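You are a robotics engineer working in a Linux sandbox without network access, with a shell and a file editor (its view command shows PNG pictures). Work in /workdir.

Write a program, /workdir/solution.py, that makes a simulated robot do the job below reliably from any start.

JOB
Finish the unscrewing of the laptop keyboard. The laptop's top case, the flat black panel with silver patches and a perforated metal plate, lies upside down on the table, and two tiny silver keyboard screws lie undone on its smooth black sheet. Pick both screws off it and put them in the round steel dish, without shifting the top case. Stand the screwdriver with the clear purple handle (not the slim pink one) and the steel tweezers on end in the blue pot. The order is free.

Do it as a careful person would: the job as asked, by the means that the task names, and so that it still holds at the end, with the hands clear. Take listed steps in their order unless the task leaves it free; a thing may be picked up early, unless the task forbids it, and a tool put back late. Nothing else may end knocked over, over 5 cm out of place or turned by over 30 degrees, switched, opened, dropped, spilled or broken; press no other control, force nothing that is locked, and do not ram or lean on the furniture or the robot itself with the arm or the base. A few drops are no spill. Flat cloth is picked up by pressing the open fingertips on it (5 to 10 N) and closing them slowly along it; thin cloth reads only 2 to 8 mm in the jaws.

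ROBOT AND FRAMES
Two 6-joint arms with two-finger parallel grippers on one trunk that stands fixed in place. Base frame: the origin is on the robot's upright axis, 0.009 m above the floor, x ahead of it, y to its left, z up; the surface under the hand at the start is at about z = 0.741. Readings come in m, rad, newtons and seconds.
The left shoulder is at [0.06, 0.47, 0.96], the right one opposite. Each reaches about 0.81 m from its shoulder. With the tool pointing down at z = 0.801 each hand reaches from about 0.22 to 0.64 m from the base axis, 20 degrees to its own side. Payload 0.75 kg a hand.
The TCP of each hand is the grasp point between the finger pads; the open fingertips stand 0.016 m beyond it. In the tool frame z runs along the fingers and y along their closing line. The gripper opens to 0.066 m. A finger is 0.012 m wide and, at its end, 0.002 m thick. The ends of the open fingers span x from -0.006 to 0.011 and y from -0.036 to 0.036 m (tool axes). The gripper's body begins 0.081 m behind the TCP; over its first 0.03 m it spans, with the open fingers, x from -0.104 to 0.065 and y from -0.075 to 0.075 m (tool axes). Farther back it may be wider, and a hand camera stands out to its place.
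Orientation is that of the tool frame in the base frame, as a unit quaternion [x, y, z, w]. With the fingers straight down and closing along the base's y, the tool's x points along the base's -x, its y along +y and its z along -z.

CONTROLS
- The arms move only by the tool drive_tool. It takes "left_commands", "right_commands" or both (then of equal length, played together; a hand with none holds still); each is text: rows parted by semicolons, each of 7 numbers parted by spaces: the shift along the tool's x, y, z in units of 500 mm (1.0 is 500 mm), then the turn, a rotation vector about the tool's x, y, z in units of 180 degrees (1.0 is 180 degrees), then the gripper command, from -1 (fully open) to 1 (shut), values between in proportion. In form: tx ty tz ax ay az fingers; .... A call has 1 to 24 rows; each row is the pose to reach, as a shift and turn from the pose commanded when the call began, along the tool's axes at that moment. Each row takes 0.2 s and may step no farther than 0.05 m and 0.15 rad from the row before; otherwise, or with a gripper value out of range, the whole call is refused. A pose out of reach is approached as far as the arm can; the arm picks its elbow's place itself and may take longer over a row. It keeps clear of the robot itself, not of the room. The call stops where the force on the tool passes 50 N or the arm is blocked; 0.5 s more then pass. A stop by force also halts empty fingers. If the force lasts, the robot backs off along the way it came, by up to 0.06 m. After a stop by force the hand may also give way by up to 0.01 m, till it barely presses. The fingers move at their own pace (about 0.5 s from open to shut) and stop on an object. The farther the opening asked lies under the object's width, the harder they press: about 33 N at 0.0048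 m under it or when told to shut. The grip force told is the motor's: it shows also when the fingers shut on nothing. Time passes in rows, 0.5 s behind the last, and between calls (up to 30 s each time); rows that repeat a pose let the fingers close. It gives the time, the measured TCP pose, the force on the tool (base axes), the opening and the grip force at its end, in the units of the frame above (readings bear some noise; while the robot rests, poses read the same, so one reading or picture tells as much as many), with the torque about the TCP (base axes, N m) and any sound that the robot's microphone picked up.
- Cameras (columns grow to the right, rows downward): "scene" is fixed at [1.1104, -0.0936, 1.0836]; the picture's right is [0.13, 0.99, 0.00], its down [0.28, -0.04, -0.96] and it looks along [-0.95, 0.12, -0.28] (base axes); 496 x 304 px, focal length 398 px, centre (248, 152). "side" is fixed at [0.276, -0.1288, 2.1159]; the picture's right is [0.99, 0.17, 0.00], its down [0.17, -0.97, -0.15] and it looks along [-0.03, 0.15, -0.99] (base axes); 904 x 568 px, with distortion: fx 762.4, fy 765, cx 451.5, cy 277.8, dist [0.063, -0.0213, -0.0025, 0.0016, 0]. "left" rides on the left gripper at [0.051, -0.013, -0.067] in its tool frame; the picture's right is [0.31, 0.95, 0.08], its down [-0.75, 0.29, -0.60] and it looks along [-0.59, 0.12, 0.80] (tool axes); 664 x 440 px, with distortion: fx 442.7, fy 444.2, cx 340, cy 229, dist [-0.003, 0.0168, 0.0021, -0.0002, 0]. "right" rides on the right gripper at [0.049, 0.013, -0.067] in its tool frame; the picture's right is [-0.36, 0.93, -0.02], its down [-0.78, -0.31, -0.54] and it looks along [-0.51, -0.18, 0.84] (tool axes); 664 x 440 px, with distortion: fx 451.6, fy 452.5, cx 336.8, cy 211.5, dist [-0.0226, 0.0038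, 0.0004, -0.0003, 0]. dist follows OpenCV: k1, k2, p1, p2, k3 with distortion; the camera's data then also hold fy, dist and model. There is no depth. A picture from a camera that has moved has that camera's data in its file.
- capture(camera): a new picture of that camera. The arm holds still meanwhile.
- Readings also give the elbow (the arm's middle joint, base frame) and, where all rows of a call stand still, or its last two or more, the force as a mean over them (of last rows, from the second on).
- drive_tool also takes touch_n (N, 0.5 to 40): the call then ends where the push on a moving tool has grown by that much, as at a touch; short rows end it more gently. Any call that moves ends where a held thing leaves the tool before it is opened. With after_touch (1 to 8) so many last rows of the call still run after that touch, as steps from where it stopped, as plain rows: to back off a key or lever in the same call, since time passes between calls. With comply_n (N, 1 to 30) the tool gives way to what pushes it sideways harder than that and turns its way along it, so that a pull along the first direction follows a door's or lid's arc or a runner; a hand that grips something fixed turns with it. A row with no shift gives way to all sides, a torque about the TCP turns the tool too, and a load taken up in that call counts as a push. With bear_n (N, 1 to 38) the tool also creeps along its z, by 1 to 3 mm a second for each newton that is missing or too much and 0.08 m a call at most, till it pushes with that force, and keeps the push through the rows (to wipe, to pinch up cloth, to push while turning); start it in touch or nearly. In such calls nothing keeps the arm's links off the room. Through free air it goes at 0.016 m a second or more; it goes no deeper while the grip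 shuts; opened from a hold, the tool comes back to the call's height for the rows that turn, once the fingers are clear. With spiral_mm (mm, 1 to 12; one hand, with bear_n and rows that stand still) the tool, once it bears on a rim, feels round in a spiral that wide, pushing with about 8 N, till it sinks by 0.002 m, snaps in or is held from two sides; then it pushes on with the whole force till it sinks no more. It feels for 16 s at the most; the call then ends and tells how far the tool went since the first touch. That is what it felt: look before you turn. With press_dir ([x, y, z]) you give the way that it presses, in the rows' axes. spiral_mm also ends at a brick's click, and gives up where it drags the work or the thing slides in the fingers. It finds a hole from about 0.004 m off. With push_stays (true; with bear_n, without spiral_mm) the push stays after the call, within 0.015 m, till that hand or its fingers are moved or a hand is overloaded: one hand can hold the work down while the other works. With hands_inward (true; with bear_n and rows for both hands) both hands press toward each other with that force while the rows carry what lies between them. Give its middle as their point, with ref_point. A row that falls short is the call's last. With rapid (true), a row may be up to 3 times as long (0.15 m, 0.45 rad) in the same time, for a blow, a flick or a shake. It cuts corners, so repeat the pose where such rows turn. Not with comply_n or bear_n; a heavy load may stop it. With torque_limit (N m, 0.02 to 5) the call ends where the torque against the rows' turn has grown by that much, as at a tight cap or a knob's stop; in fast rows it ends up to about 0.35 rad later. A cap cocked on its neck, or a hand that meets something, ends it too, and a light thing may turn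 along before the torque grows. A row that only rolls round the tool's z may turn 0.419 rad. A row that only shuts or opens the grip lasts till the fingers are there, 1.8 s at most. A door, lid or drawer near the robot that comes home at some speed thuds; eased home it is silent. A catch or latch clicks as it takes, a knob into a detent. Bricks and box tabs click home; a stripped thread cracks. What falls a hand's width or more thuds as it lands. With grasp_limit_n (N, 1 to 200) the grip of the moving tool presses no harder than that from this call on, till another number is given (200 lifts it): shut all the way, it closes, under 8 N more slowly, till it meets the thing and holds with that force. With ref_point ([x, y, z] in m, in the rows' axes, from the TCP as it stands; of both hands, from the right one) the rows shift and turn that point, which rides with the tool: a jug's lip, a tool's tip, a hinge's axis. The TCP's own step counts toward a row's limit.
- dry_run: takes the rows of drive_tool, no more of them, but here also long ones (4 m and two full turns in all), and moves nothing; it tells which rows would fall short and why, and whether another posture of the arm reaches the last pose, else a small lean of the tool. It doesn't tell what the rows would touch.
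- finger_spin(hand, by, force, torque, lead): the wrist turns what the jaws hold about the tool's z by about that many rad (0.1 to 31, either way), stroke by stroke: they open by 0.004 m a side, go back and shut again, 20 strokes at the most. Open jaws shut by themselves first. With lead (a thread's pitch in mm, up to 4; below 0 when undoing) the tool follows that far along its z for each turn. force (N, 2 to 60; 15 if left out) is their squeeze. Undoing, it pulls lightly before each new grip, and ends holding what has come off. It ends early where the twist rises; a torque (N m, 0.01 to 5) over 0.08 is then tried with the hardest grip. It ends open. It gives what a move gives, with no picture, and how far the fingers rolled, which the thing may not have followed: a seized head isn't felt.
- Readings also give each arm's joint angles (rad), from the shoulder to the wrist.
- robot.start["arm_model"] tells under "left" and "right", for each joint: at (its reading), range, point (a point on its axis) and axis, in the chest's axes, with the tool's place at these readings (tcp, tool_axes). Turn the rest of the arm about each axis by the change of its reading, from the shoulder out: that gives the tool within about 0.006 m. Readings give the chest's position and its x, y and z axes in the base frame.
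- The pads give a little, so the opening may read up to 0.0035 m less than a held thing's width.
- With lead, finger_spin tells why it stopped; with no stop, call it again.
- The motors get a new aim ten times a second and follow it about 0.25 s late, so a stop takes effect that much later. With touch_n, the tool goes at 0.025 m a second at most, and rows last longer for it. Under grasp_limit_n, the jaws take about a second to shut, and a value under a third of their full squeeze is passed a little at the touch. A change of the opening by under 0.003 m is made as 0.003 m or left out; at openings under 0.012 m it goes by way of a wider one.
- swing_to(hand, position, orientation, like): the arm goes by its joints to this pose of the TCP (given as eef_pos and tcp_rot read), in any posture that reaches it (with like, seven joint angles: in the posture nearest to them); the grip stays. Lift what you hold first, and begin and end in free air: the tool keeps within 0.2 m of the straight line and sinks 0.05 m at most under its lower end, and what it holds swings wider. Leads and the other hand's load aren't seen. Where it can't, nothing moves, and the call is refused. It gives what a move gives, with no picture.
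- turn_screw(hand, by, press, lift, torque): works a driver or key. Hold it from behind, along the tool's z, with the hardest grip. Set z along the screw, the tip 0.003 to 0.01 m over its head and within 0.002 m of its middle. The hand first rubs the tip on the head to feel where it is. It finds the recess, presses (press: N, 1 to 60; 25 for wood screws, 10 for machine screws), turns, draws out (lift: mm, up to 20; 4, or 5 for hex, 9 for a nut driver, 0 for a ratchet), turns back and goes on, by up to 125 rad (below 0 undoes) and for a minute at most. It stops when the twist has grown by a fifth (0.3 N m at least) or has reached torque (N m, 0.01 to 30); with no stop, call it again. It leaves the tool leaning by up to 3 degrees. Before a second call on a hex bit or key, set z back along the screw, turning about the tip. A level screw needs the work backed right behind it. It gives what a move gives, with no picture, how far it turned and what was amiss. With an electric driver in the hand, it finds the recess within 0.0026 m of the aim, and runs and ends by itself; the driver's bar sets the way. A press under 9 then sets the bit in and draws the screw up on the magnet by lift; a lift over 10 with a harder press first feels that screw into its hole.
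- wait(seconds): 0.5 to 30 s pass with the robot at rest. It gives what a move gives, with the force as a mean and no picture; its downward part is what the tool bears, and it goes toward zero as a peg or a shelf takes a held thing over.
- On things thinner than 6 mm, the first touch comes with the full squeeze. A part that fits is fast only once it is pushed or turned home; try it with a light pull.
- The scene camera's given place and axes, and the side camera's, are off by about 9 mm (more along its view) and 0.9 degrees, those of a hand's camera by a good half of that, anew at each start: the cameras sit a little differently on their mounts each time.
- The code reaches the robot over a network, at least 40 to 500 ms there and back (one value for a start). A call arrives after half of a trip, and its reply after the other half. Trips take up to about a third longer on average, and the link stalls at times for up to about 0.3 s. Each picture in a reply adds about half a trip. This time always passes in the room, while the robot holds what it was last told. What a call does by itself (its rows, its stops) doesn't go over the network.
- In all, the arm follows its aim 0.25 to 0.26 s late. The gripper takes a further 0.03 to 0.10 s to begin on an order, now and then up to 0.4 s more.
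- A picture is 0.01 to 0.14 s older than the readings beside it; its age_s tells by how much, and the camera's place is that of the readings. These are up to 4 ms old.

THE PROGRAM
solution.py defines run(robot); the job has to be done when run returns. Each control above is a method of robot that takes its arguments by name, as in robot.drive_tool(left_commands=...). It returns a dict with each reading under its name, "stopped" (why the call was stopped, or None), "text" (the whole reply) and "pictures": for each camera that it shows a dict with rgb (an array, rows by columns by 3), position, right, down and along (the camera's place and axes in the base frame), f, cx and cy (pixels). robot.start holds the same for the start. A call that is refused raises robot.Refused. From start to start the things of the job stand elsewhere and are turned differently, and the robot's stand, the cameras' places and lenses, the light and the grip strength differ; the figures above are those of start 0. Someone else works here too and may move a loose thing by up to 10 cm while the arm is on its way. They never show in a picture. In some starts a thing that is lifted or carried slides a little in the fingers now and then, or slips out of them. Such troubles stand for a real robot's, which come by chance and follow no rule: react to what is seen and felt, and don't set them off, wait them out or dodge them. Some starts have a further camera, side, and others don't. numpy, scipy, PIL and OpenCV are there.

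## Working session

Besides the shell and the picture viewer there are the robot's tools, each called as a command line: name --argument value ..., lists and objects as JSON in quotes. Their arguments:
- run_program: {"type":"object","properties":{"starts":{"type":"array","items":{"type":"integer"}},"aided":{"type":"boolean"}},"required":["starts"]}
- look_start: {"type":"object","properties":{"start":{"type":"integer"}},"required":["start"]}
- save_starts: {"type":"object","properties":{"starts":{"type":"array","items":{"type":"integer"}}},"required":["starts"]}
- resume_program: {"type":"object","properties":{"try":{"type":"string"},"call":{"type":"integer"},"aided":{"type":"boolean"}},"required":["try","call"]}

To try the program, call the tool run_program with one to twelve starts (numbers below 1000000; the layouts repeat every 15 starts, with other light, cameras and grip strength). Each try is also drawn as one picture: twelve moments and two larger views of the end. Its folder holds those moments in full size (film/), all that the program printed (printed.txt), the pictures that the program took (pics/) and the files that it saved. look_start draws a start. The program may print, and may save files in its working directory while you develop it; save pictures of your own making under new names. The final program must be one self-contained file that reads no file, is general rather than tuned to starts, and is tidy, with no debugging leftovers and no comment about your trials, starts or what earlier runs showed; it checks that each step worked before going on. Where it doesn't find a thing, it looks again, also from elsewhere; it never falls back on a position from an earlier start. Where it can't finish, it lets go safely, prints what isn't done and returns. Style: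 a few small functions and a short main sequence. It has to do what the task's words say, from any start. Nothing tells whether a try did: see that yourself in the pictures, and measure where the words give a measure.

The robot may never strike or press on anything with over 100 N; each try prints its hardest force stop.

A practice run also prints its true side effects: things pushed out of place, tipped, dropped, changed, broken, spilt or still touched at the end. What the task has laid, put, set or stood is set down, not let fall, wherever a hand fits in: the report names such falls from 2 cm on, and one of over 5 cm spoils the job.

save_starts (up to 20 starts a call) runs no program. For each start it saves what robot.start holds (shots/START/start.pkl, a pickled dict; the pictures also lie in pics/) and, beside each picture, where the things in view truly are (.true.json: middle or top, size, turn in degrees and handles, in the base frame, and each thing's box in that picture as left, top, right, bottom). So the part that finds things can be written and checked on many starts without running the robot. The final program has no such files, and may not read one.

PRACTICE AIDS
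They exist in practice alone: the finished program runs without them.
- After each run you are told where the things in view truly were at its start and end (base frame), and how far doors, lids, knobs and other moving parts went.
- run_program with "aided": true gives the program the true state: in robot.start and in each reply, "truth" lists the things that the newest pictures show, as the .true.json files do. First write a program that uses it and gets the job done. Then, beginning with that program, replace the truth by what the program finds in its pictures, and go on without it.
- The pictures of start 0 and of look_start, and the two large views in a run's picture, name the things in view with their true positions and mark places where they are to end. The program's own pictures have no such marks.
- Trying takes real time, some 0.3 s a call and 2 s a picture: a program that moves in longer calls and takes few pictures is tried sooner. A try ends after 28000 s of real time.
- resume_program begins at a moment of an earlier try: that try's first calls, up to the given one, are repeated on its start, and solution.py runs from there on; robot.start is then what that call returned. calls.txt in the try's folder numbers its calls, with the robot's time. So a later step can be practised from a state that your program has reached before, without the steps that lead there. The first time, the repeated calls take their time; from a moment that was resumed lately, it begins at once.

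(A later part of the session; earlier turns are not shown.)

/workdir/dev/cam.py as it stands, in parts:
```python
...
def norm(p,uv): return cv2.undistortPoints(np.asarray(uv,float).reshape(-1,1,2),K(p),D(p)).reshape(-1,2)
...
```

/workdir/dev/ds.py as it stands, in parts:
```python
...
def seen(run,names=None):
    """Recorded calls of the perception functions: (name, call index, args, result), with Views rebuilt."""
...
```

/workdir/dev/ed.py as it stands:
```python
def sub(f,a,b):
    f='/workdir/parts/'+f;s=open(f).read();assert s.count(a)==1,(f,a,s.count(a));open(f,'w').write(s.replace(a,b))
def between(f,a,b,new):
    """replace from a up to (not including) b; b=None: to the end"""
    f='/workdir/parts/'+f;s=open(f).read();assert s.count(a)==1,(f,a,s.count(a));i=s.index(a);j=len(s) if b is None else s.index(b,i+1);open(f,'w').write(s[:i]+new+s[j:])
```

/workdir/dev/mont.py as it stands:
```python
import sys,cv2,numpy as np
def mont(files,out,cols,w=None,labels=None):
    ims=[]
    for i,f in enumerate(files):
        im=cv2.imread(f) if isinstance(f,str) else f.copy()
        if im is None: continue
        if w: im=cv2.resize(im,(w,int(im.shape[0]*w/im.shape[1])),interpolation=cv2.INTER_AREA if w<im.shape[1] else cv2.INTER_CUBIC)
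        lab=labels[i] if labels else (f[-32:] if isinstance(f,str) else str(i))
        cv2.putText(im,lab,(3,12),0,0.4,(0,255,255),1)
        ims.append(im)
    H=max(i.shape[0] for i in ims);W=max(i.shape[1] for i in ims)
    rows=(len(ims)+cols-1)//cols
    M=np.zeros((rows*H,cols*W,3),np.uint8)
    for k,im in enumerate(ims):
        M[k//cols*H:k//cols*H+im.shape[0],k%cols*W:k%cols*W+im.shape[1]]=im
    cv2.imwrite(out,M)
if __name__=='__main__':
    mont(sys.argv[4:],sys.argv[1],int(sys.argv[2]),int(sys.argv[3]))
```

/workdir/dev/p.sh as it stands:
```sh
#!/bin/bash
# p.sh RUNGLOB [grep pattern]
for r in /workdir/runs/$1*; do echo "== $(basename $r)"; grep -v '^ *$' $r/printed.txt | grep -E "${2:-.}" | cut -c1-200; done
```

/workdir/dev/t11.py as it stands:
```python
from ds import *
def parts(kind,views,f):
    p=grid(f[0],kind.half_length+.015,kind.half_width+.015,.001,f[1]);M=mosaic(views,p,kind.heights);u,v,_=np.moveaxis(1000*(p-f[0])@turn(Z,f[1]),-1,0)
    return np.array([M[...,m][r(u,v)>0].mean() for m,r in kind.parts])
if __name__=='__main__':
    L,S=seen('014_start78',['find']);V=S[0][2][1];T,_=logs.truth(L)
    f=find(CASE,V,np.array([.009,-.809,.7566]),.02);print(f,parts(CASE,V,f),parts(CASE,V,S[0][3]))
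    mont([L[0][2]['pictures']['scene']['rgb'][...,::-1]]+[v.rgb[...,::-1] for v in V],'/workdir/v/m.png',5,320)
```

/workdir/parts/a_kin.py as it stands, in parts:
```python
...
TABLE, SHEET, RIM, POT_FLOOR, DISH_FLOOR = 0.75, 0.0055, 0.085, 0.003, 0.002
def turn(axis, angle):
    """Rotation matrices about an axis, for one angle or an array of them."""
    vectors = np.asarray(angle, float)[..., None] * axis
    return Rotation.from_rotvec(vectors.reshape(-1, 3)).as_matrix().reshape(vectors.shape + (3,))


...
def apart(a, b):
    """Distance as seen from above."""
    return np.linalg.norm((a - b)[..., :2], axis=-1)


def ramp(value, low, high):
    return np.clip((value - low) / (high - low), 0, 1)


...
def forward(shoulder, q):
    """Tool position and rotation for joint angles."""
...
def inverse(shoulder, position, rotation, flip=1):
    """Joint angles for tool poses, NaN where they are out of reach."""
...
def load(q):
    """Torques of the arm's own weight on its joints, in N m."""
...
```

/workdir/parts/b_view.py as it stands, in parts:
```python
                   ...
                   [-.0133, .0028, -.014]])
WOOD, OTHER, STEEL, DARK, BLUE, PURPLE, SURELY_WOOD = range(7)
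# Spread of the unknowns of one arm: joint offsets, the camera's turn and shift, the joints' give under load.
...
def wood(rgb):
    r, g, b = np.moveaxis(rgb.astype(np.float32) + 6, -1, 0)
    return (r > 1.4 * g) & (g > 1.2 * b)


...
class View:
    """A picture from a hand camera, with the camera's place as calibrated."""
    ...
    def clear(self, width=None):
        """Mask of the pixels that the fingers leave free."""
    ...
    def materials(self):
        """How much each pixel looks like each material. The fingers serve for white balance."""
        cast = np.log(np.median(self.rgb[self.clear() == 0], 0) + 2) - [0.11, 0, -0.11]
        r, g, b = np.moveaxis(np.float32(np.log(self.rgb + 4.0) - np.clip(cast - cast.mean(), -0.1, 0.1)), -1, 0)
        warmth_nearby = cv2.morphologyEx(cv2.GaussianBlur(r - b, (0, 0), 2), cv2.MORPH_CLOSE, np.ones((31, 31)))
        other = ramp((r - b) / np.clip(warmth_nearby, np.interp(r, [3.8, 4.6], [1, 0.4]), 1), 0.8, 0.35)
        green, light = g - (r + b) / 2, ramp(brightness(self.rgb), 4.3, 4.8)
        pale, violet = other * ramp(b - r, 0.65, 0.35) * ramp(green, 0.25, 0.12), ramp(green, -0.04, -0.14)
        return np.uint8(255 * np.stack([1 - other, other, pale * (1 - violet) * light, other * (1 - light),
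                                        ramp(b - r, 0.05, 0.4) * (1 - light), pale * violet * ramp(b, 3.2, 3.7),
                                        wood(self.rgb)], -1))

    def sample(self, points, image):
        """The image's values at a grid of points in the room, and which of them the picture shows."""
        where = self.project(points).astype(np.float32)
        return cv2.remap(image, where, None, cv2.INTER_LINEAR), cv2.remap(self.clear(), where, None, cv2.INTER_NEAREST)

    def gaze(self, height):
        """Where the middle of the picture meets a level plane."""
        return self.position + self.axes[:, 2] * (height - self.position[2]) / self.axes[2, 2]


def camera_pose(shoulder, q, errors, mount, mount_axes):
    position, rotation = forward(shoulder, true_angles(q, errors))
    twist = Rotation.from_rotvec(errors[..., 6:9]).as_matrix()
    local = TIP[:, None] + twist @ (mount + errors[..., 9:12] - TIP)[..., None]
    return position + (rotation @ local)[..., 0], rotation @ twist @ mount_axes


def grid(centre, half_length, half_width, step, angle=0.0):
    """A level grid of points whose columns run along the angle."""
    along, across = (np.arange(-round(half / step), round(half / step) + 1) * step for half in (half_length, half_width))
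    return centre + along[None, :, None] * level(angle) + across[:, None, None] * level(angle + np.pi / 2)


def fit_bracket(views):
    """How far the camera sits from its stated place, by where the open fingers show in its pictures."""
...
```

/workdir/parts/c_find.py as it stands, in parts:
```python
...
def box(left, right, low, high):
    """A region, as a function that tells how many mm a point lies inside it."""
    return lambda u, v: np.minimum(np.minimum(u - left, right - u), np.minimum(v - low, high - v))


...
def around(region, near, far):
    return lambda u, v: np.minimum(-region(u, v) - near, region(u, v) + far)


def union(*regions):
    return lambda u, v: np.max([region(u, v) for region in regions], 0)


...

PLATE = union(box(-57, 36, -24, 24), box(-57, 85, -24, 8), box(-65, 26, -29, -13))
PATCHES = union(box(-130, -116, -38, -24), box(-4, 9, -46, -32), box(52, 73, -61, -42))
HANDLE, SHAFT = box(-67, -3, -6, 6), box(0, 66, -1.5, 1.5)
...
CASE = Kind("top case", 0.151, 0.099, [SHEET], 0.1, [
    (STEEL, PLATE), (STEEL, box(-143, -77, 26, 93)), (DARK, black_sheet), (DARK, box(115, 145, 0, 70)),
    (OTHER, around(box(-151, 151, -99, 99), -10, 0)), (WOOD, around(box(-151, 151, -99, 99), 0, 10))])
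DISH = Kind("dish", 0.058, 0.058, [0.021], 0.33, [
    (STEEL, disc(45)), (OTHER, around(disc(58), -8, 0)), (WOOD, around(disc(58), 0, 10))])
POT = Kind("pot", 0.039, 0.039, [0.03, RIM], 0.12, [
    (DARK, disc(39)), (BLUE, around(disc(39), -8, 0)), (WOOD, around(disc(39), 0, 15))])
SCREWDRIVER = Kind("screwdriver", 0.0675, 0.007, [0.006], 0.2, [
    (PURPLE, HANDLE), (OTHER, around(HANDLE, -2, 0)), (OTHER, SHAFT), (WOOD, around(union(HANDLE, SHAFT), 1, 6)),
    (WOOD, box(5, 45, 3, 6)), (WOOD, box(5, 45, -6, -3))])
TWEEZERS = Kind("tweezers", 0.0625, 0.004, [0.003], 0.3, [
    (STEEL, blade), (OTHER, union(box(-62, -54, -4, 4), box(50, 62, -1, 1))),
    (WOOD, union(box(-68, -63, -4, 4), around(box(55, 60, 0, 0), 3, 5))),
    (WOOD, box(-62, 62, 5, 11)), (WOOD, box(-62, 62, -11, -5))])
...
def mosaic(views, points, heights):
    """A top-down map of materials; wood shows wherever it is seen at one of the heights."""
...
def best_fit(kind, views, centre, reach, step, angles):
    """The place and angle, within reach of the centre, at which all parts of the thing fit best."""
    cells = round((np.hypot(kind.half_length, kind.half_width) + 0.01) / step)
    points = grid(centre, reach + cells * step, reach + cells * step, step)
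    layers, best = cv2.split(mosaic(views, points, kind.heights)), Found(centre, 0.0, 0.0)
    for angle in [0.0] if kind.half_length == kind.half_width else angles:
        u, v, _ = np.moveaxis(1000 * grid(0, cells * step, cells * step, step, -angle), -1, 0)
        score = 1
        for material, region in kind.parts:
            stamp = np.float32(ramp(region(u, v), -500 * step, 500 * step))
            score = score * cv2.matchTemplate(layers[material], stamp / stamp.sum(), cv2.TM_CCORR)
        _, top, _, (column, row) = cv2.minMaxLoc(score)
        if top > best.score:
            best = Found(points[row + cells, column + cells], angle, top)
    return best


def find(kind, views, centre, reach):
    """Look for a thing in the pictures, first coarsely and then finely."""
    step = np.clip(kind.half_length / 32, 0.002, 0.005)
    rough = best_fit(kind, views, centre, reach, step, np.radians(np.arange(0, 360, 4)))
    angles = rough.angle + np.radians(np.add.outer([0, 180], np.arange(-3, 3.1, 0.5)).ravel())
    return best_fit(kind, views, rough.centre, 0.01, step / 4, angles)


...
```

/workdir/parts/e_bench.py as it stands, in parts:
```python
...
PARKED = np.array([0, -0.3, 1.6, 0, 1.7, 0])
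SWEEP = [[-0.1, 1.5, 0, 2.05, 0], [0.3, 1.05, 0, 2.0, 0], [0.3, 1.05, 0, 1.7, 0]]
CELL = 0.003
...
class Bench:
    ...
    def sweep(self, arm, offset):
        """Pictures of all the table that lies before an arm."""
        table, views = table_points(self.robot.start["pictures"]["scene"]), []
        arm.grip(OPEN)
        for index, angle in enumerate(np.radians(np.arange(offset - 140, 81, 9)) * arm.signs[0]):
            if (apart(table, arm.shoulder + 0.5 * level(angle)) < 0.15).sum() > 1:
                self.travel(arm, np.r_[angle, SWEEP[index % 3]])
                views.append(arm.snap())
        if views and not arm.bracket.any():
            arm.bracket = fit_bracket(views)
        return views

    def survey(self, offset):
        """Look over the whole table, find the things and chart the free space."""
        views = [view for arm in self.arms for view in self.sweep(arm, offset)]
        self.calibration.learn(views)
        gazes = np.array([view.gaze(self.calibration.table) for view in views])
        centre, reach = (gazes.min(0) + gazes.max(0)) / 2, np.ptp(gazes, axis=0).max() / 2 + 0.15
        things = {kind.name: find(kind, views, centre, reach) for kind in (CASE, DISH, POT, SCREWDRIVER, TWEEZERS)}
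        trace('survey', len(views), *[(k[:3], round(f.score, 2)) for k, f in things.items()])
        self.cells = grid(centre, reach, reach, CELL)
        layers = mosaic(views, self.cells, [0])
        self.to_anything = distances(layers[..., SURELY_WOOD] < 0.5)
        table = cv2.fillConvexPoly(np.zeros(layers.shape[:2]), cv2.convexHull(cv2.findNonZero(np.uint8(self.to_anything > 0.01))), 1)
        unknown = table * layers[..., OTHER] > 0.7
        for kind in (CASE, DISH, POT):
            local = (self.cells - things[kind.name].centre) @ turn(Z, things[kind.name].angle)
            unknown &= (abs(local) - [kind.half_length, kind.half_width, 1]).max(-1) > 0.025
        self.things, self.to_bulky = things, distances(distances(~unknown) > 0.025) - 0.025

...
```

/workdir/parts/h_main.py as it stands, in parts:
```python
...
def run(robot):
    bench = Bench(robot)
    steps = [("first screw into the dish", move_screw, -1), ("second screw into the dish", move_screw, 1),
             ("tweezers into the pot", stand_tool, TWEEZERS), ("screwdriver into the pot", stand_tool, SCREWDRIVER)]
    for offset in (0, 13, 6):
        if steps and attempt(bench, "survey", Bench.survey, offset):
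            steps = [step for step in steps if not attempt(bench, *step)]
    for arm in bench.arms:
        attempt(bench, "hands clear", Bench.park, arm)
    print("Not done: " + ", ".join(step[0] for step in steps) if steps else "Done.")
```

```bash
cd /workdir/dev && python -c "
from ed import *
sub('h_main.py','move_screw, 1)','move_screw, 2)');sub('h_main.py','move_screw, -1)','move_screw, 1)')"; cat > t12.py <<'EOF'
import ds,json,resource,faulthandler;faulthandler.enable()
from ds import *
ds.trace=print
st=pickle.load(open('/workdir/shots/76/start.pkl','rb'));B=Bench(NS(start=st))
def mem(t): print(t,resource.getrusage(0).ru_maxrss//1000,'MB',round(time.process_time(),1))
def sweep(arm,offset):
    m=View(st['pictures'][arm.name],arm);V=[]
    for f in sorted(glob.glob(f'/workdir/runs/014_start76/pics/*_{arm.name}.png'))[1:]:
        p={k:np.array(v) if isinstance(v,list) else v for k,v in json.load(open(f[:-3]+'json')).items()};p['rgb']=cv2.imread(f)[...,::-1].copy()
        R=np.column_stack([p[k] for k in('right','down','along')])@m.mount_axes.T;arm.q=inverse(arm.shoulder,p['position']-R@m.mount,R);V.append(View(p,arm))
    arm.bracket=fit_bracket(V);mem((len(V),arm.bracket*1000));return V
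B.sweep=sweep
for n in('find','mosaic'):
    def w(f,n=n):
        def g(*a): r=f(*a);mem((n,a[1].shape if n=='mosaic' else ''));return r
        return g
    setattr(ds,n,w(getattr(ds,n)))
B.survey(0)
EOF
python t12.py; free -m; cat /sys/fs/cgroup/memory.max
```

```text
(10, array([ 8.82, -1.28, -5.79])) 123 MB 0.8
(17, array([-4.15, -4.69,  3.66])) 145 MB 1.1
('mosaic', (537, 537, 3)) 283 MB 7.1
('mosaic', (341, 341, 3)) 283 MB 8.9
('find', '') 283 MB 9.4
('mosaic', (1171, 1171, 3)) 504 MB 12.2
('mosaic', (409, 409, 3)) 504 MB 12.6
('find', '') 504 MB 12.6
('mosaic', (1145, 1145, 3)) 512 MB 17.5
('mosaic', (301, 301, 3)) 512 MB 17.9
('find', '') 512 MB 17.9
('mosaic', (1097, 1097, 3)) 512 MB 20.3
('mosaic', (335, 335, 3)) 512 MB 24.1
('find', '') 512 MB 24.5
('mosaic', (1151, 1151, 3)) 512 MB 27.0
('mosaic', (331, 331, 3)) 512 MB 30.2
('find', '') 512 MB 30.6
survey 27 ('top', 0.52) ('dis', 0.75) ('pot', 0.26) ('scr', 0.34) ('twe', 0.39)
('mosaic', (719, 719, 3)) 512 MB 31.5
               total        used        free      shared  buff/cache   available
Mem:            3984         418        3290          13         499        3566
Swap:              0           0           0cat: /sys/fs/cgroup/memory.max: No such file or directory
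```

```bash
cd /workdir/dev; python - <<'EOF'
from ed import *
sub('c_find.py','points = grid(centre, reach + cells * step, reach + cells * step, step)','points = grid(centre, *np.full(2, cells * step) + reach, step)')
sub('e_bench.py','np.ptp(gazes, axis=0).max() / 2 + 0.15','np.ptp(gazes[:, :2], axis=0) / 2 + 0.15')
sub('e_bench.py','grid(centre, reach, reach, CELL)','grid(centre, *reach, CELL)')
sub('b_view.py','WOOD, OTHER, STEEL, DARK, BLUE, PURPLE, SURELY_WOOD = range(7)','WOOD, OTHER, STEEL, BRIGHT, DARK, BLUE, PURPLE, SURELY_WOOD = MATERIALS = range(8)')
sub('c_find.py','(7,)','(len(MATERIALS),)')
between('b_view.py','        """How much each pixel','    def sample','''        """How much each pixel looks like each material. The fingers tell the white balance and the wood the exposure."""
        cast = np.log(np.median(self.rgb[self.clear() == 0], 0) + 2) - [0.11, 0, -0.11]
        r, g, b = np.moveaxis(np.float32(np.log(self.rgb + 4.0) - np.clip(cast - cast.mean(), -0.1, 0.1)), -1, 0)
        light = self.rgb.mean(-1) / np.clip(np.median(np.append(self.rgb[wood(self.rgb) & (self.clear() > 0), 0], 140)), 110, 200)
        warmth_nearby = cv2.morphologyEx(cv2.GaussianBlur(r - b, (0, 0), 2), cv2.MORPH_CLOSE, np.ones((31, 31)))
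        other = ramp((r - b) / np.clip(warmth_nearby, np.interp(r, [3.8, 4.6], [1, 0.4]), 1), 0.8, 0.35)
        green, bright = g - (r + b) / 2, ramp(light, 0.55, 1.1)
        pale, violet = other * ramp(b - r, 0.65, 0.35) * ramp(green, 0.25, 0.12), ramp(green, -0.04, -0.14)
        return np.uint8(255 * np.stack([1 - other, other, pale * (1 - violet) * ramp(light, 0.4, 0.72), other * bright,
                                        other * (1 - bright), ramp(b - r, 0.05, 0.4) * ramp(light, 0.75, 0.45),
                                        pale * violet * ramp(b, 3.2, 3.7), wood(self.rgb)], -1))

''')
between('c_find.py','    (STEEL, PLATE)','DISH =','''    (BRIGHT, PLATE), (BRIGHT, box(-143, -77, 26, 93)), (DARK, black_sheet), (DARK, box(115, 145, 0, 70)),
    (OTHER, around(PANEL, -10, 0)), (WOOD, around(PANEL, 0, 10))])
''')
sub('c_find.py','PLATE = union','PANEL = box(-151, 151, -99, 99)\nPLATE = union')
EOF
cat > t14.py <<'EOF'
"""t14.py part kind... : true / best false score in the survey, and in the close views (min true, max false)"""
import ds
from ds import *
K=[k for k in(CASE,DISH,POT,SCREWDRIVER,TWEEZERS) if len(sys.argv)<3 or k.name[:3] in sys.argv[2:]]
mos=ds.mosaic;hole=None
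def holed(views,points,heights):
    M=mos(views,points,heights)
    if hole is not None:
        k,c,a=hole;M[(abs((points-c)@turn(Z,a))[...,:2]<[k.half_length+.008,k.half_width+.012]).all(-1)]=0
    return M
ds.mosaic=holed
for run in ALL[int(sys.argv[1])::2]:
    V,T,table=surveyed(run);g=np.array([v.gaze(table) for v in V]);c=(g.min(0)+g.max(0))/2;reach=np.ptp(g[:,:2],axis=0)/2+.15;o=[]
    close=[(a[0],a[1][0]) for n,i,a,r in seen(run,['find'])[1] if len(a[1])==1] if run>'013' else []
    for k in K:
        t=T[NAMES[k.name]];tc=np.r_[t['centre'][:2],table];hole=None;f=find(k,V,tc,.03)
        hole=k,f.centre,f.angle;x=find(k,V,c,reach);hole=None;cs=[]
        for kk,v in close:
            tt=[t for t in v.truth if t['name']==NAMES[k.name]]
            if kk is k and tt and tt[0]['centre'][2]<table+.046 and apart(np.array(tt[0]['centre']),v.gaze(table))<.08 and len(cs)<4: cs.append(find(k,[v],np.r_[tt[0]['centre'][:2],table],.03).score)
        o.append('%2d/%2d c%2d'%(100*f.score,100*x.score,100*min(cs,default=0))+('!' if x.score>.6*f.score else ' '))
    print('%-7s'%run[4:],*o,flush=True)
EOF
export OMP_NUM_THREADS=1; (timeout 1500 python t14.py 0 > ../v/o1.txt &  timeout 1500 python t14.py 1 > ../v/o2.txt; wait); paste ../v/o1.txt ../v/o2.txt
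```

```text
start28 56/ 3 c 0  84/24 c 0  13/ 2 c 0  48/ 6 c 0  26/15 c 0!	start6  45/ 1 c 0  84/27 c 0   3/ 2 c 0! 59/13 c 0  42/14 c 0 
start40 59/ 5 c 0  87/25 c 0  28/ 2 c 0  49/ 6 c 0  35/14 c 0 	start41 64/ 1 c 0  81/25 c 0   6/ 2 c 0  57/ 2 c 0  32/13 c 0 
start42 65/ 4 c 0  81/26 c 0  24/ 3 c 0  43/12 c 0  55/17 c 0 	start44 68/ 7 c 0  81/26 c 0  26/ 3 c 0  43/10 c 0  26/12 c 0 
start45 55/ 2 c 0  85/24 c 0  23/ 4 c 0  49/ 7 c 0  37/12 c 0 	start46 61/ 2 c 0  80/22 c 0  24/ 6 c 0  33/12 c 0  53/13 c 0 
start47 65/ 2 c 0  84/22 c 0  29/ 6 c 0  43/ 8 c 0  41/12 c 0 	start48 61/ 1 c 0  86/25 c 0  28/ 3 c 0  55/ 4 c 0  38/ 9 c 0 
start49 57/ 4 c 0  82/24 c 0  26/ 6 c 0  46/ 6 c 0  51/12 c 0 	start50 60/ 2 c 0  83/25 c 0  26/ 3 c 0  45/11 c 0  36/13 c 0 
start52 57/ 4 c 0  83/27 c 0  27/ 2 c 0  44/14 c 0  29/11 c 0 	start53 40/ 2 c 0  81/24 c 0  25/ 1 c 0  47/10 c 0  42/12 c 0 
start0  56/ 3 c 0  84/25 c 0  26/ 4 c 0  40/ 6 c 0  48/13 c 0 	start28 63/ 5 c 0  83/29 c 0  17/ 1 c 0  45/ 7 c 0  29/14 c 0 
start60 61/ 4 c 0  83/28 c91  27/ 5 c58  46/ 6 c51  53/13 c69 	start61 60/ 7 c 0  79/25 c79  27/ 3 c71  35/11 c45  38/11 c79 
start62 63/ 2 c 0  84/25 c84  29/ 4 c52  43/ 6 c44  37/11 c83 	start63 42/ 6 c 0  91/25 c91  26/ 2 c60  50/ 8 c42  57/14 c83 
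start64 56/ 7 c 0  73/26 c86  29/ 7 c39  53/ 6 c55  44/15 c79 	start65 60/ 3 c 0  77/24 c86  32/ 3 c67  44/ 8 c44  36/12 c82 
start66 48/ 3 c 0  83/25 c91  31/ 2 c64  33/ 8 c40  55/12 c83 	start67 59/ 4 c 0  74/26 c76  30/ 4 c36  48/10 c59  26/14 c74 
start68 37/ 4 c44  80/26 c71  29/ 6 c 0  36/ 7 c55  40/13 c69 	start69 64/ 7 c57  85/26 c90  29/ 6 c33  53/ 4 c34  41/13 c83 
start70 67/ 5 c55  77/25 c79  33/ 3 c 0  55/12 c55  22/15 c55!	start71 65/ 2 c62  82/23 c76   6/ 4 c 0! 59/14 c48  45/13 c77 
start72 57/ 5 c47  82/26 c81  26/ 2 c45  40/ 7 c49  54/11 c70 	start73 65/ 6 c46  84/26 c76  18/ 4 c 0  47/ 5 c62  33/11 c68 
start74 57/ 8 c48  79/25 c81  25/ 3 c45  38/ 8 c32  32/14 c48 	start75 60/ 7 c46  80/27 c82  27/ 5 c74  37/ 6 c38  49/12 c69 
start77 60/ 7 c66  79/28 c87  34/ 5 c61  48/ 8 c54  30/13 c80 	start78 39/ 8 c 0  86/26 c80  29/ 2 c 0  53/ 9 c37  45/13 c78 
start79 61/ 4 c57  79/27 c71  27/ 7 c27  46/ 5 c43  54/12 c78 	
```

```bash
cd /workdir/dev && python -c "
from ed import *
sub('c_find.py','[SHEET], 0.1, [','[SHEET], 0.18, [')"; cat > t15.py <<'EOF'
from ds import *
from t11 import parts
ims=[]
for run,k in [('005_start6',POT),('006_start41',POT),('014_start71',POT),('005_start28',POT),('005_start28',TWEEZERS),('014_start70',TWEEZERS),('013_start67',TWEEZERS),('006_start44',TWEEZERS)]:
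    V,T,table=surveyed(run);t=T[NAMES[k.name]];tc=np.r_[t['centre'][:2],table];f=find(k,V,tc,.03);print(run,(f.centre-tc)*1000,parts(k,V,f))
    p=grid(tc+Z*k.heights[-1],.1,.1,.001)
    W=sorted([v for v in V if v.sample(p,v.rgb)[1][100,100]],key=lambda v:np.linalg.norm(v.position-tc))
    print('   ',np.array([np.linalg.norm(v.position-tc) for v in W]))
    ims+=[v.sample(p,v.rgb)[0][...,::-1] for v in (W*3)[:3]]+[np.uint8(255*mosaic(V,p-Z*k.heights[-1],k.heights)[...,[BLUE,STEEL,WOOD]])]
mont(ims,'/workdir/v/m.png',8)
EOF
python t15.py
```

```text
005_start6 [-5.  2.  0.] [0.32 0.15 0.68]
    []
006_start41 [-16.   15.5   0. ] [0.94 0.11 0.64]
    [0.57]
014_start71 [-14.5  18.    0. ] [0.6  0.18 0.58]
    [0.55 0.67]
005_start28 [-6.   3.5  0. ] [0.93 0.27 0.56]
    [0.51 0.61 0.68]
005_start28 [ -2. -18.   0.] [0.93 0.65 0.7  0.8  0.8 ]
    [0.5  0.53 0.59 0.63]
014_start70 [ 14.5 -10.5   0. ] [0.84 0.62 0.72 0.78 0.75]
    [0.49 0.5  0.52 0.54 0.61 0.63]
013_start67 [ -6.  -18.5   0. ] [0.92 0.83 0.67 0.72 0.7 ]
    [0.5  0.52 0.54 0.55 0.55 0.56 0.57 0.57 0.63 0.67]
006_start44 [ 1.5 -1.   0. ] [0.96 0.99 0.57 0.65 0.78]
    [0.5  0.53 0.55 0.57 0.6  0.62]
```

View /workdir/v/m.png

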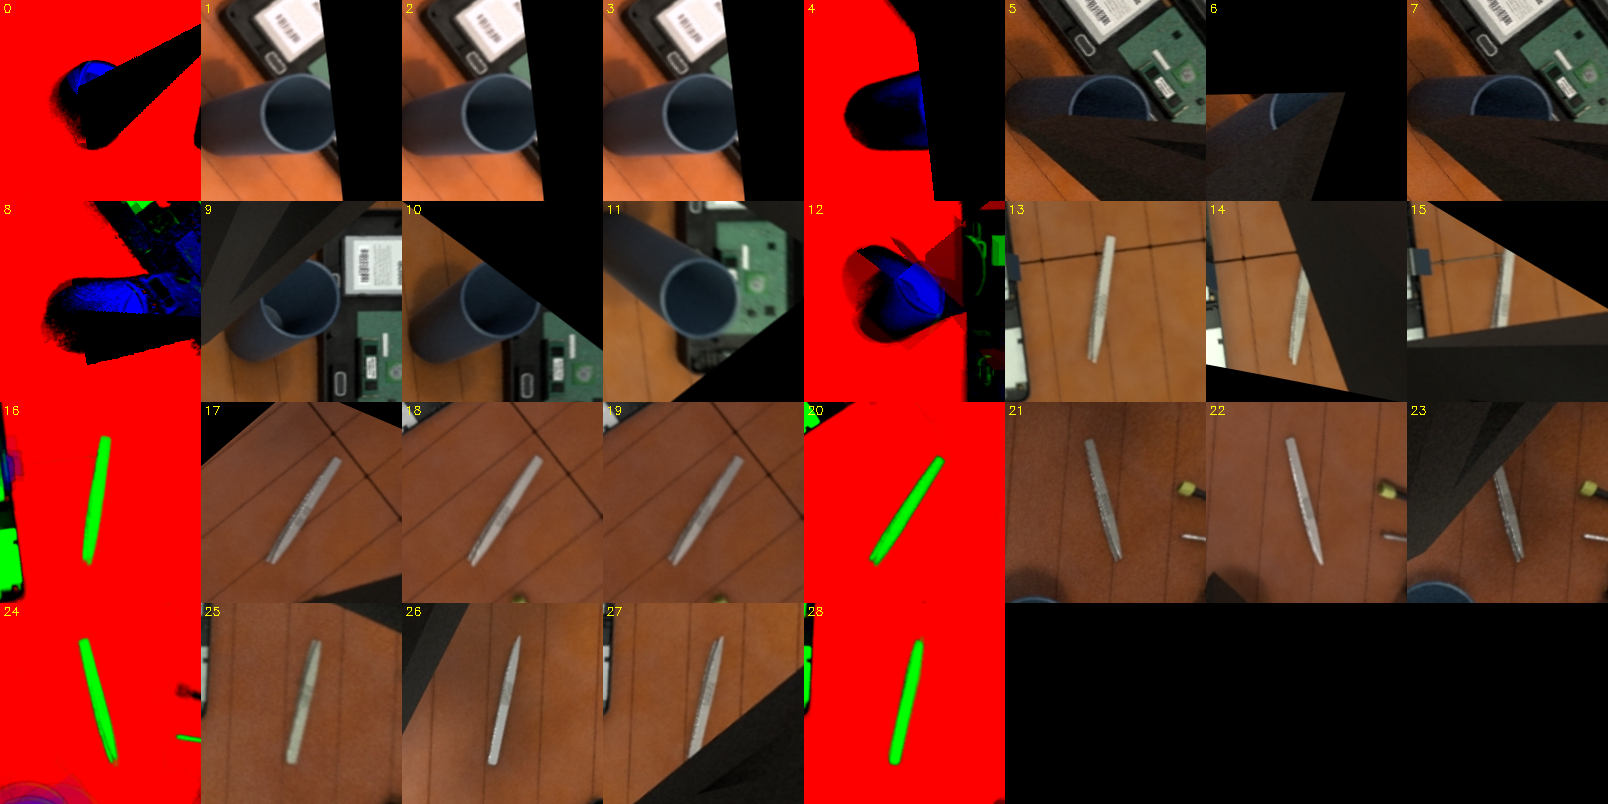

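```bash
cd /workdir/dev && cat > t16.py <<'EOF'
import ds
from ds import *
from t11 import parts
mos=ds.mosaic;hole=None
def holed(views,points,heights):
    M=mos(views,points,heights)
    if hole is not None:
        k,c,a=hole;M[(abs((points-c)@turn(Z,a))[...,:2]<[k.half_length+.008,k.half_width+.012]).all(-1)]=0
    return M
ds.mosaic=holed;ims=[]
for run,k in [(r,TWEEZERS) for r in('005_start28','014_start70','013_start67','006_start42','013_start63')]+[(r,SCREWDRIVER) for r in('014_start71','006_start52','006_start46')]:
    V,T,table=surveyed(run);g=np.array([v.gaze(table) for v in V]);c=(g.min(0)+g.max(0))/2;reach=np.ptp(g[:,:2],axis=0)/2+.15
    t=T[NAMES[k.name]];hole=k,np.r_[t['centre'][:2],table],np.radians(t['yaw']);x=find(k,V,c,reach);hole=None;print(run,x.centre,round(x.score,2),parts(k,V,x),reach)
    p=grid(x.centre+Z*.003,.1,.06,.001,x.angle);v=max(V,key=lambda v:v.sample(p,v.rgb)[1].mean()-np.linalg.norm(v.position-x.centre));ims.append(v.sample(p,v.rgb)[0][...,::-1])
mont(ims,'/workdir/v/m.png',8)
v=V[-1]
for q in SWEEP+[[.35,.8,0,1.65,0],[.45,.7,0,1.7,0],[.5,.6,0,1.75,0]]:
    q=np.r_[0,q];P,A=camera_pose(v.arm.shoulder,q,np.zeros(18),v.mount,v.mount_axes)
    print(q,'tip',forward(np.array([0,0,.21]),q)[0],'r top/mid',[round((P+(d:=A@[0,y,1])*(.75-P[2])/d[2])[0]-.06,2).item() for y in(-.48,0,.48)])
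EOF
python t16.py
```

```text
005_start28 [ 0.78 -0.08  0.75] 0.16 [0.25 0.69 0.89 0.98 0.99] [0.4  0.83]
014_start70 [0.18 0.85 0.75] 0.16 [0.22 0.98 0.84 0.95 0.9 ] [0.62 0.59]
013_start67 [0.68 0.06 0.74] 0.14 [0.24 0.9  0.79 0.89 0.82] [0.48 0.68]
006_start42 [0.49 0.29 0.75] 0.17 [0.23 0.96 0.87 0.92 0.92] [0.34 0.87]
013_start63 [ 0.06 -1.36  0.76] 0.14 [0.38 0.89 0.61 0.84 0.83] [0.74 0.44]
014_start71 [ 0.82 -0.81  0.76] 0.14 [0.5  0.34 0.88 0.99 0.99 1.  ] [0.43 0.6 ]
006_start52 [0.69 0.06 0.74] 0.14 [0.5  0.49 0.86 0.86 0.9  0.94] [0.35 0.79]
006_start46 [ 0.71 -0.01  0.75] 0.13 [0.49 0.35 0.77 0.98 1.   1.  ] [0.36 0.74]
[ 0.   -0.1   1.5   0.    2.05  0.  ] tip [0.26 0.   0.37] r top/mid [0.16, 0.36, 0.65]
[0.   0.3  1.05 0.   2.   0.  ] tip [0.4  0.   0.35] r top/mid [0.33, 0.53, 0.83]
[0.   0.3  1.05 0.   1.7  0.  ] tip [0.46 0.   0.35] r top/mid [0.49, 0.73, 1.28]
[0.   0.35 0.8  0.   1.65 0.  ] tip [0.5  0.   0.41] r top/mid [0.66, 1.03, 2.87]
[0.   0.45 0.7  0.   1.7  0.  ] tip [0.52 0.   0.39] r top/mid [0.65, 0.97, 2.28]
[0.   0.5  0.6  0.   1.75 0.  ] tip [0.52 0.   0.39] r top/mid [0.65, 0.98, 2.3]
```

View /workdir/v/m.png

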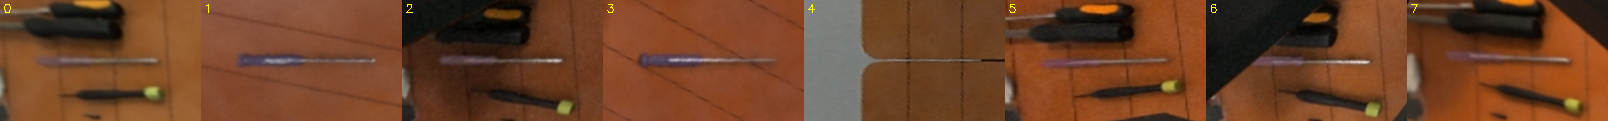

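```bash
cd /workdir/dev && python - <<'EOF'
from ed import *
between('c_find.py','    (PURPLE, HANDLE)','TWEEZERS = Kind','''    (PURPLE, HANDLE), (OTHER, box(-67, -3, 3.5, 5.5)), (OTHER, box(-67, -3, -5.5, -3.5)), (OTHER, SHAFT),
    (WOOD, around(union(HANDLE, SHAFT), 1, 6)), (WOOD, box(5, 45, 3, 6)), (WOOD, box(5, 45, -6, -3))])
''')
sub('c_find.py','(STEEL, blade), ','(STEEL, blade), (STEEL, box(-60, 0, -3, 3)), ')
sub('e_bench.py','[0.3, 1.05, 0, 1.7, 0]]','[0.6, 0.5, 0, 1.85, 0], [0.3, 1.05, 0, 1.7, 0]]')
sub('e_bench.py','81, 9))','81, 7))');sub('e_bench.py','SWEEP[index % 3]','SWEEP[index % len(SWEEP)]')
sub('h_main.py','(0, 13, 6)','(0, 14, 7)')
EOF
cd ..; dev/p.sh 014_start70 | awk '/^149/{f=1} f' | grep -vE 'pot \[|line_up|disturbed|specks|REFUSED' | cut -c1-140; dev/p.sh 014_start75 | awk '/locate screwd/{f=1} f' | grep -vE 'pot \[|line_up|disturbed|specks|REFUSED|plan' | cut -c1-140; dev/p.sh 014_start7[29] 'locate twee|again' | cut -c1-130
```

```text
149/119 locate dish [371.7 675.4 759. ] 0.0 0.84 <368 671 771 y59.0 t0 z[0.76, 0.782]>
149/119 END <457 561 767.0 t0> <378 664 765.0 t0> <368 671 771 y59.0 t0 z[0.76, 0.782]>
149/119 plan 3.57 left 0.11 [ 5.   15.94] 1.0
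158/125 locate tweezers [644.2 772.9 758.8] 124.0 0.66 <643 766 760 y124.0 t0 z[0.76, 0.761]>
158/125 plan 4.26 left 0.11 [  0. -20.] 1.0
172/131 again 0.96 [0. 0. 0.] 0.0 <643 766 760 y124.0 t0 z[0.76, 0.761]>
186/145 touch [-3.6  0.1 -5.6 -0.2 -3.5 -0.4 -1.1 -7.3  0.   0.  -0.2  0.1 -0.1 -0.3] 10.02
186/146 eased 0.2
186/146 at [-0.45  0.97  1.34]
189/147 width 0.0
tweezers into the pot: the fingers are empty
193/149 plan 4.26 left 0.11 [  0. -20.] 1.0
204/157 locate tweezers [646.2 774.4 758.6] 126.5 0.65 <644 767 760 y126.0 t0 z[0.76, 0.761]>
204/157 plan 4.49 left 0.11 [ -5.   -19.92] 1.0
216/163 again 1.05 [1.4  0.21 0.  ] 0.0 <644 767 760 y126.0 t0 z[0.76, 0.761]>
227/175 touch [-5.9 -1.  -2.4 -4.5 -1.4 -2.6 -0.1 -1.3 -4.1  0.3 -0.1  0.1] 10.29
228/176 eased -0.2
228/176 at [-0.69  0.58  0.85]
230/177 width 0.0
tweezers into the pot: the fingers are empty
235/179 plan 4.49 left 0.11 [ -5.   -19.92] 1.0
246/187 locate tweezers [646.7 775.4 758.6] 128.0 0.66 <645 768 760 y127.0 t0 z[0.76, 0.761]>
246/187 plan 4.57 left 0.11 [ -5.   -19.92] 1.0
257/193 again 1.04 [0.7  0.09 0.  ] -0.5 <645 768 760 y127.0 t0 z[0.76, 0.761]>
268/204 touch [-3.  -0.1 -1.3 -5.6 -2.6 -3.2 -4.8  0.2  0.  -0.2 -0.2] 6.79
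269/205 eased 0.4
269/205 at [1.11 0.69 0.92]
271/206 width 0.0
tweezers into the pot: the fingers are empty
275/208 plan 4.57 left 0.11 [ -5.   -19.92] 1.0
287/216 locate tweezers [647.2 775.9 758.6] 130.0 0.7 <646 769 760 y130.0 t0 z[0.76, 0.761]>
287/216 plan 4.87 left 0.1 [ 0. 16.] 1.0
307/229 again 0.97 [-0.7  -0.06  0.  ] 0.0 <646 769 760 y130.0 t0 z[0.76, 0.761]>
318/241 touch [-2.8 -1.  -0.5  0.1 -3.5 -1.1 -5.   0.1 -2.9  0.   0.   0.1] 9.11
319/242 eased 5.6
326/250 touch [ 0.1 -3.3 -1.9  0.  -0.8  0.   0.1 -0.1] 5.44
326/250 at [0.44 1.78 1.34]
328/251 width 6.3
343/256 rows [ 0.78  0.13  2.15 -0.17 -0.46 -0.  ] [ 0.79  0.11  2.16 -0.15 -0.46 -0.01]
353/264 down [-0.96 -0.08 -0.28] [0.9  0.01 2.85] 6.3 <428 846 824 y73.0 t73 z[0.764, 0.884]> <182 838 765 y-50.0 t2 z[0.756, 0.774]>
368/273 END 0.08 <421 834 812 y75.0 t50 z[0.764, 0.861]> <417 826 802 y-92.0 t0 z[0.76, 0.845]>
368/273 plan 0.67 left 0.11 [25.  0.] 0.91
378/280 locate screwdriver [182.3 841.4 758.2] 310.5 0.5 <182 838 765 y-50.0 t2 z[0.756, 0.774]>
378/280 plan 0.67 left 0.11 [25.  0.] 0.91
392/288 again 0.96 [-0.74 -0.06  0.  ] 0.5 <182 838 765 y-50.0 t2 z[0.756, 0.774]>
408/305 touch [-0.5  0.  -1.4 -3.5 -0.9 -0.3 -1.2 -1.9 -3.2 -0.4 -0.2 -2.2 -1.2 -1.3  0.  -0.1  0. ] 11.01
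409/306 eased -0.1
409/306 at [-1.12  0.59  0.5 ]
412/307 width 9.8
429/319 down [-0.97  0.   -0.23] [2.66 1.78 5.36] 9.5 <424 835 812 y74.0 t50 z[0.764, 0.86]> <407 818 829 y49.0 t104 z[0.762, 0.896]>
443/327 END 0.07 <410 825 817 y52.0 t108 z[0.758, 0.876]> <419 828 802 y-92.0 t0 z[0.76, 0.845]>
Done.
449/329 real time 524.7 cpu 59.0
302/219 locate screwdriver [242.6 241.8 739.5] 310.5 0.45 <244 242 746 y-50.0 t2 z[0.737, 0.755]>
324/234 again 0.89 [-6.01  0.28  0.  ] -0.5 <244 242 746 y-50.0 t2 z[0.737, 0.755]>
328/237 touch [0. 0. 0.] 14.06
329/238 eased -0.1
329/238 at [ 14.77   0.83 -18.3 ]
332/239 width 0.0
screwdriver into the pot: the fingers are empty
350/250 locate screwdriver [242.6 242.3 739.5] 310.5 0.42 <244 242 746 y-50.0 t2 z[0.737, 0.755]>
371/265 again 0.94 [-8.98  0.04  0.  ] 0.0 <244 242 746 y-50.0 t2 z[0.737, 0.755]>
381/275 touch [ 0.1 -0.8 -1.1 -1.1  0.   0.  -1.3 -0.1  0.   0. ] 14.04
382/276 eased 1.6
386/281 touch [0.8 0.  0.  0.  0.1] 6.67
386/281 at [ 13.48  -0.37 -14.61]
389/282 width 0.0
screwdriver into the pot: the fingers are empty
408/293 locate screwdriver [242.1 242.8 739.3] 310.5 0.41 <244 242 746 y-50.0 t2 z[0.737, 0.755]>
423/301 again 0.97 [-8.24  0.1   0.  ] 0.0 <244 242 746 y-50.0 t2 z[0.737, 0.755]>
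435/315 touch [-0.9 -1.1 -1.2 -1.  -0.9  0.   0.  -0.9  0.  -0.9 -0.9  0.   0.   0. ] 18.69
436/316 eased 0.2
436/316 at [ 10.11  -0.99 -10.27]
439/317 width 0.0
screwdriver into the pot: the fingers are empty
458/328 locate screwdriver [245.2 244.4 739.9] 309.5 0.38 <247 243 746 y-50.0 t30 z[0.735, 0.758]>
476/340 again 1.0 [-7.09 -0.31  0.  ] 0.5 <247 243 746 y-50.0 t30 z[0.735, 0.758]>
489/354 touch [-0.3 -1.5 -0.1 -0.3 -1.4 -0.6 -1.  -0.3 -1.7 -0.5 -1.1  0.   0.  -0.6] 9.41
490/355 eased -0.1
490/355 at [ 3.3  -0.04 -6.5 ]
STOPPED 356 stopped in row 2 (left hand): the held thing left the tool; the commanded pose is now the measured one
screwdriver into the pot: stopped in row 2 (left hand): the held thing left the tool; the commanded pose is now the measured one
511/367 locate screwdriver [245.2 243.4 739.8] 309.5 0.38 <247 243 746 y-51.0 t30 z[0.735, 0.758]>
528/377 again 0.96 [-7.49  0.03  0.  ] 0.0 <247 243 746 y-51.0 t30 z[0.735, 0.758]>
544/395 touch [-0.1 -1.1 -1.8 -0.9 -0.2 -1.6  0.  -1.8 -1.4 -0.3 -0.2 -2.4 -0.4 -1.2 -0.4 -0.2 -0.3  0. ] 7.02
545/396 eased -0.1
545/396 at [ 1.51 -1.77 -2.61]
548/397 width 9.7
562/401 rows [-0.76  0.12  2.19  0.03 -0.   -1.5 ] [-0.76  0.14  2.18  0.06 -0.01 -1.53]
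572/403 rows [-0.69  0.27  1.97  0.23 -0.56 -0.12] [-0.69  0.29  1.97  0.24 -0.56 -0.12]
582/411 down [-0.98  0.02 -0.21] [ 2.4  -0.48  2.7 ] 9.7 <484 109 794 y-127.0 t92 z[0.743, 0.846]> <497 87 815 y128.0 t78 z[0.747, 0.883]>
595/418 END 0.06 <489 100 799 y106.0 t76 z[0.74, 0.858]> <480 105 784 y-110.0 t0 z[0.741, 0.826]>
Done.
600/420 real time 777.8 cpu 95.2
== 014_start72
212/173 locate tweezers [ 547.2 -200.8  744.1] 193.5 0.8 <544 -200 747 y-166.0 t0 z[0.746, 0.747]>
223/178 again 0.4 [-10.31  -0.1    0.  ] -179.5 <597 -222 747 y-167.0 t0 z[0.746, 0.747]>
237/186 locate tweezers [ 600.2 -223.8  744. ] 193.0 0.66 <597 -222 747 y-167.0 t0 z[0.746, 0.747]>
248/192 again 0.94 [-1.57 -0.15  0.  ] 0.0 <597 -222 747 y-167.0 t0 z[0.746, 0.747]>
318/240 again 0.85 [-2.93  0.54  0.  ] -1.0 <490 292 751 y55.0 t2 z[0.742, 0.761]>
== 014_start79
181/141 locate tweezers [ 519.6 -126.4  752.5] 25.5 0.81 <523 -124 755 y26.0 t0 z[0.755, 0.756]>
198/150 again 0.29 [-14.32   0.18   0.  ] 180.0 <533 -203 755 y27.0 t0 z[0.755, 0.756]>
211/158 locate tweezers [432.6 -40.4 752.5] -2.5 0.08 <533 -203 755 y27.0 t0 z[0.755, 0.756]>
215/161 locate tweezers [ 567.1 -185.4  752.6] 26.5 0.32 <533 -203 755 y27.0 t0 z[0.755, 0.756]>
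219/164 locate tweezers [ 528.1 -205.4  752.3] 26.0 0.82 <533 -203 755 y27.0 t0 z[0.755, 0.756]>
231/171 again 0.86 [-0.67 -0.23  0.  ] 0.5 <533 -203 755 y27.0 t0 z[0.755, 0.756]>
312/223 again 0.78 [1.64 0.32 0.  ] -0.5 <374 363 760 y61.0 t2 z[0.751, 0.769]>
```

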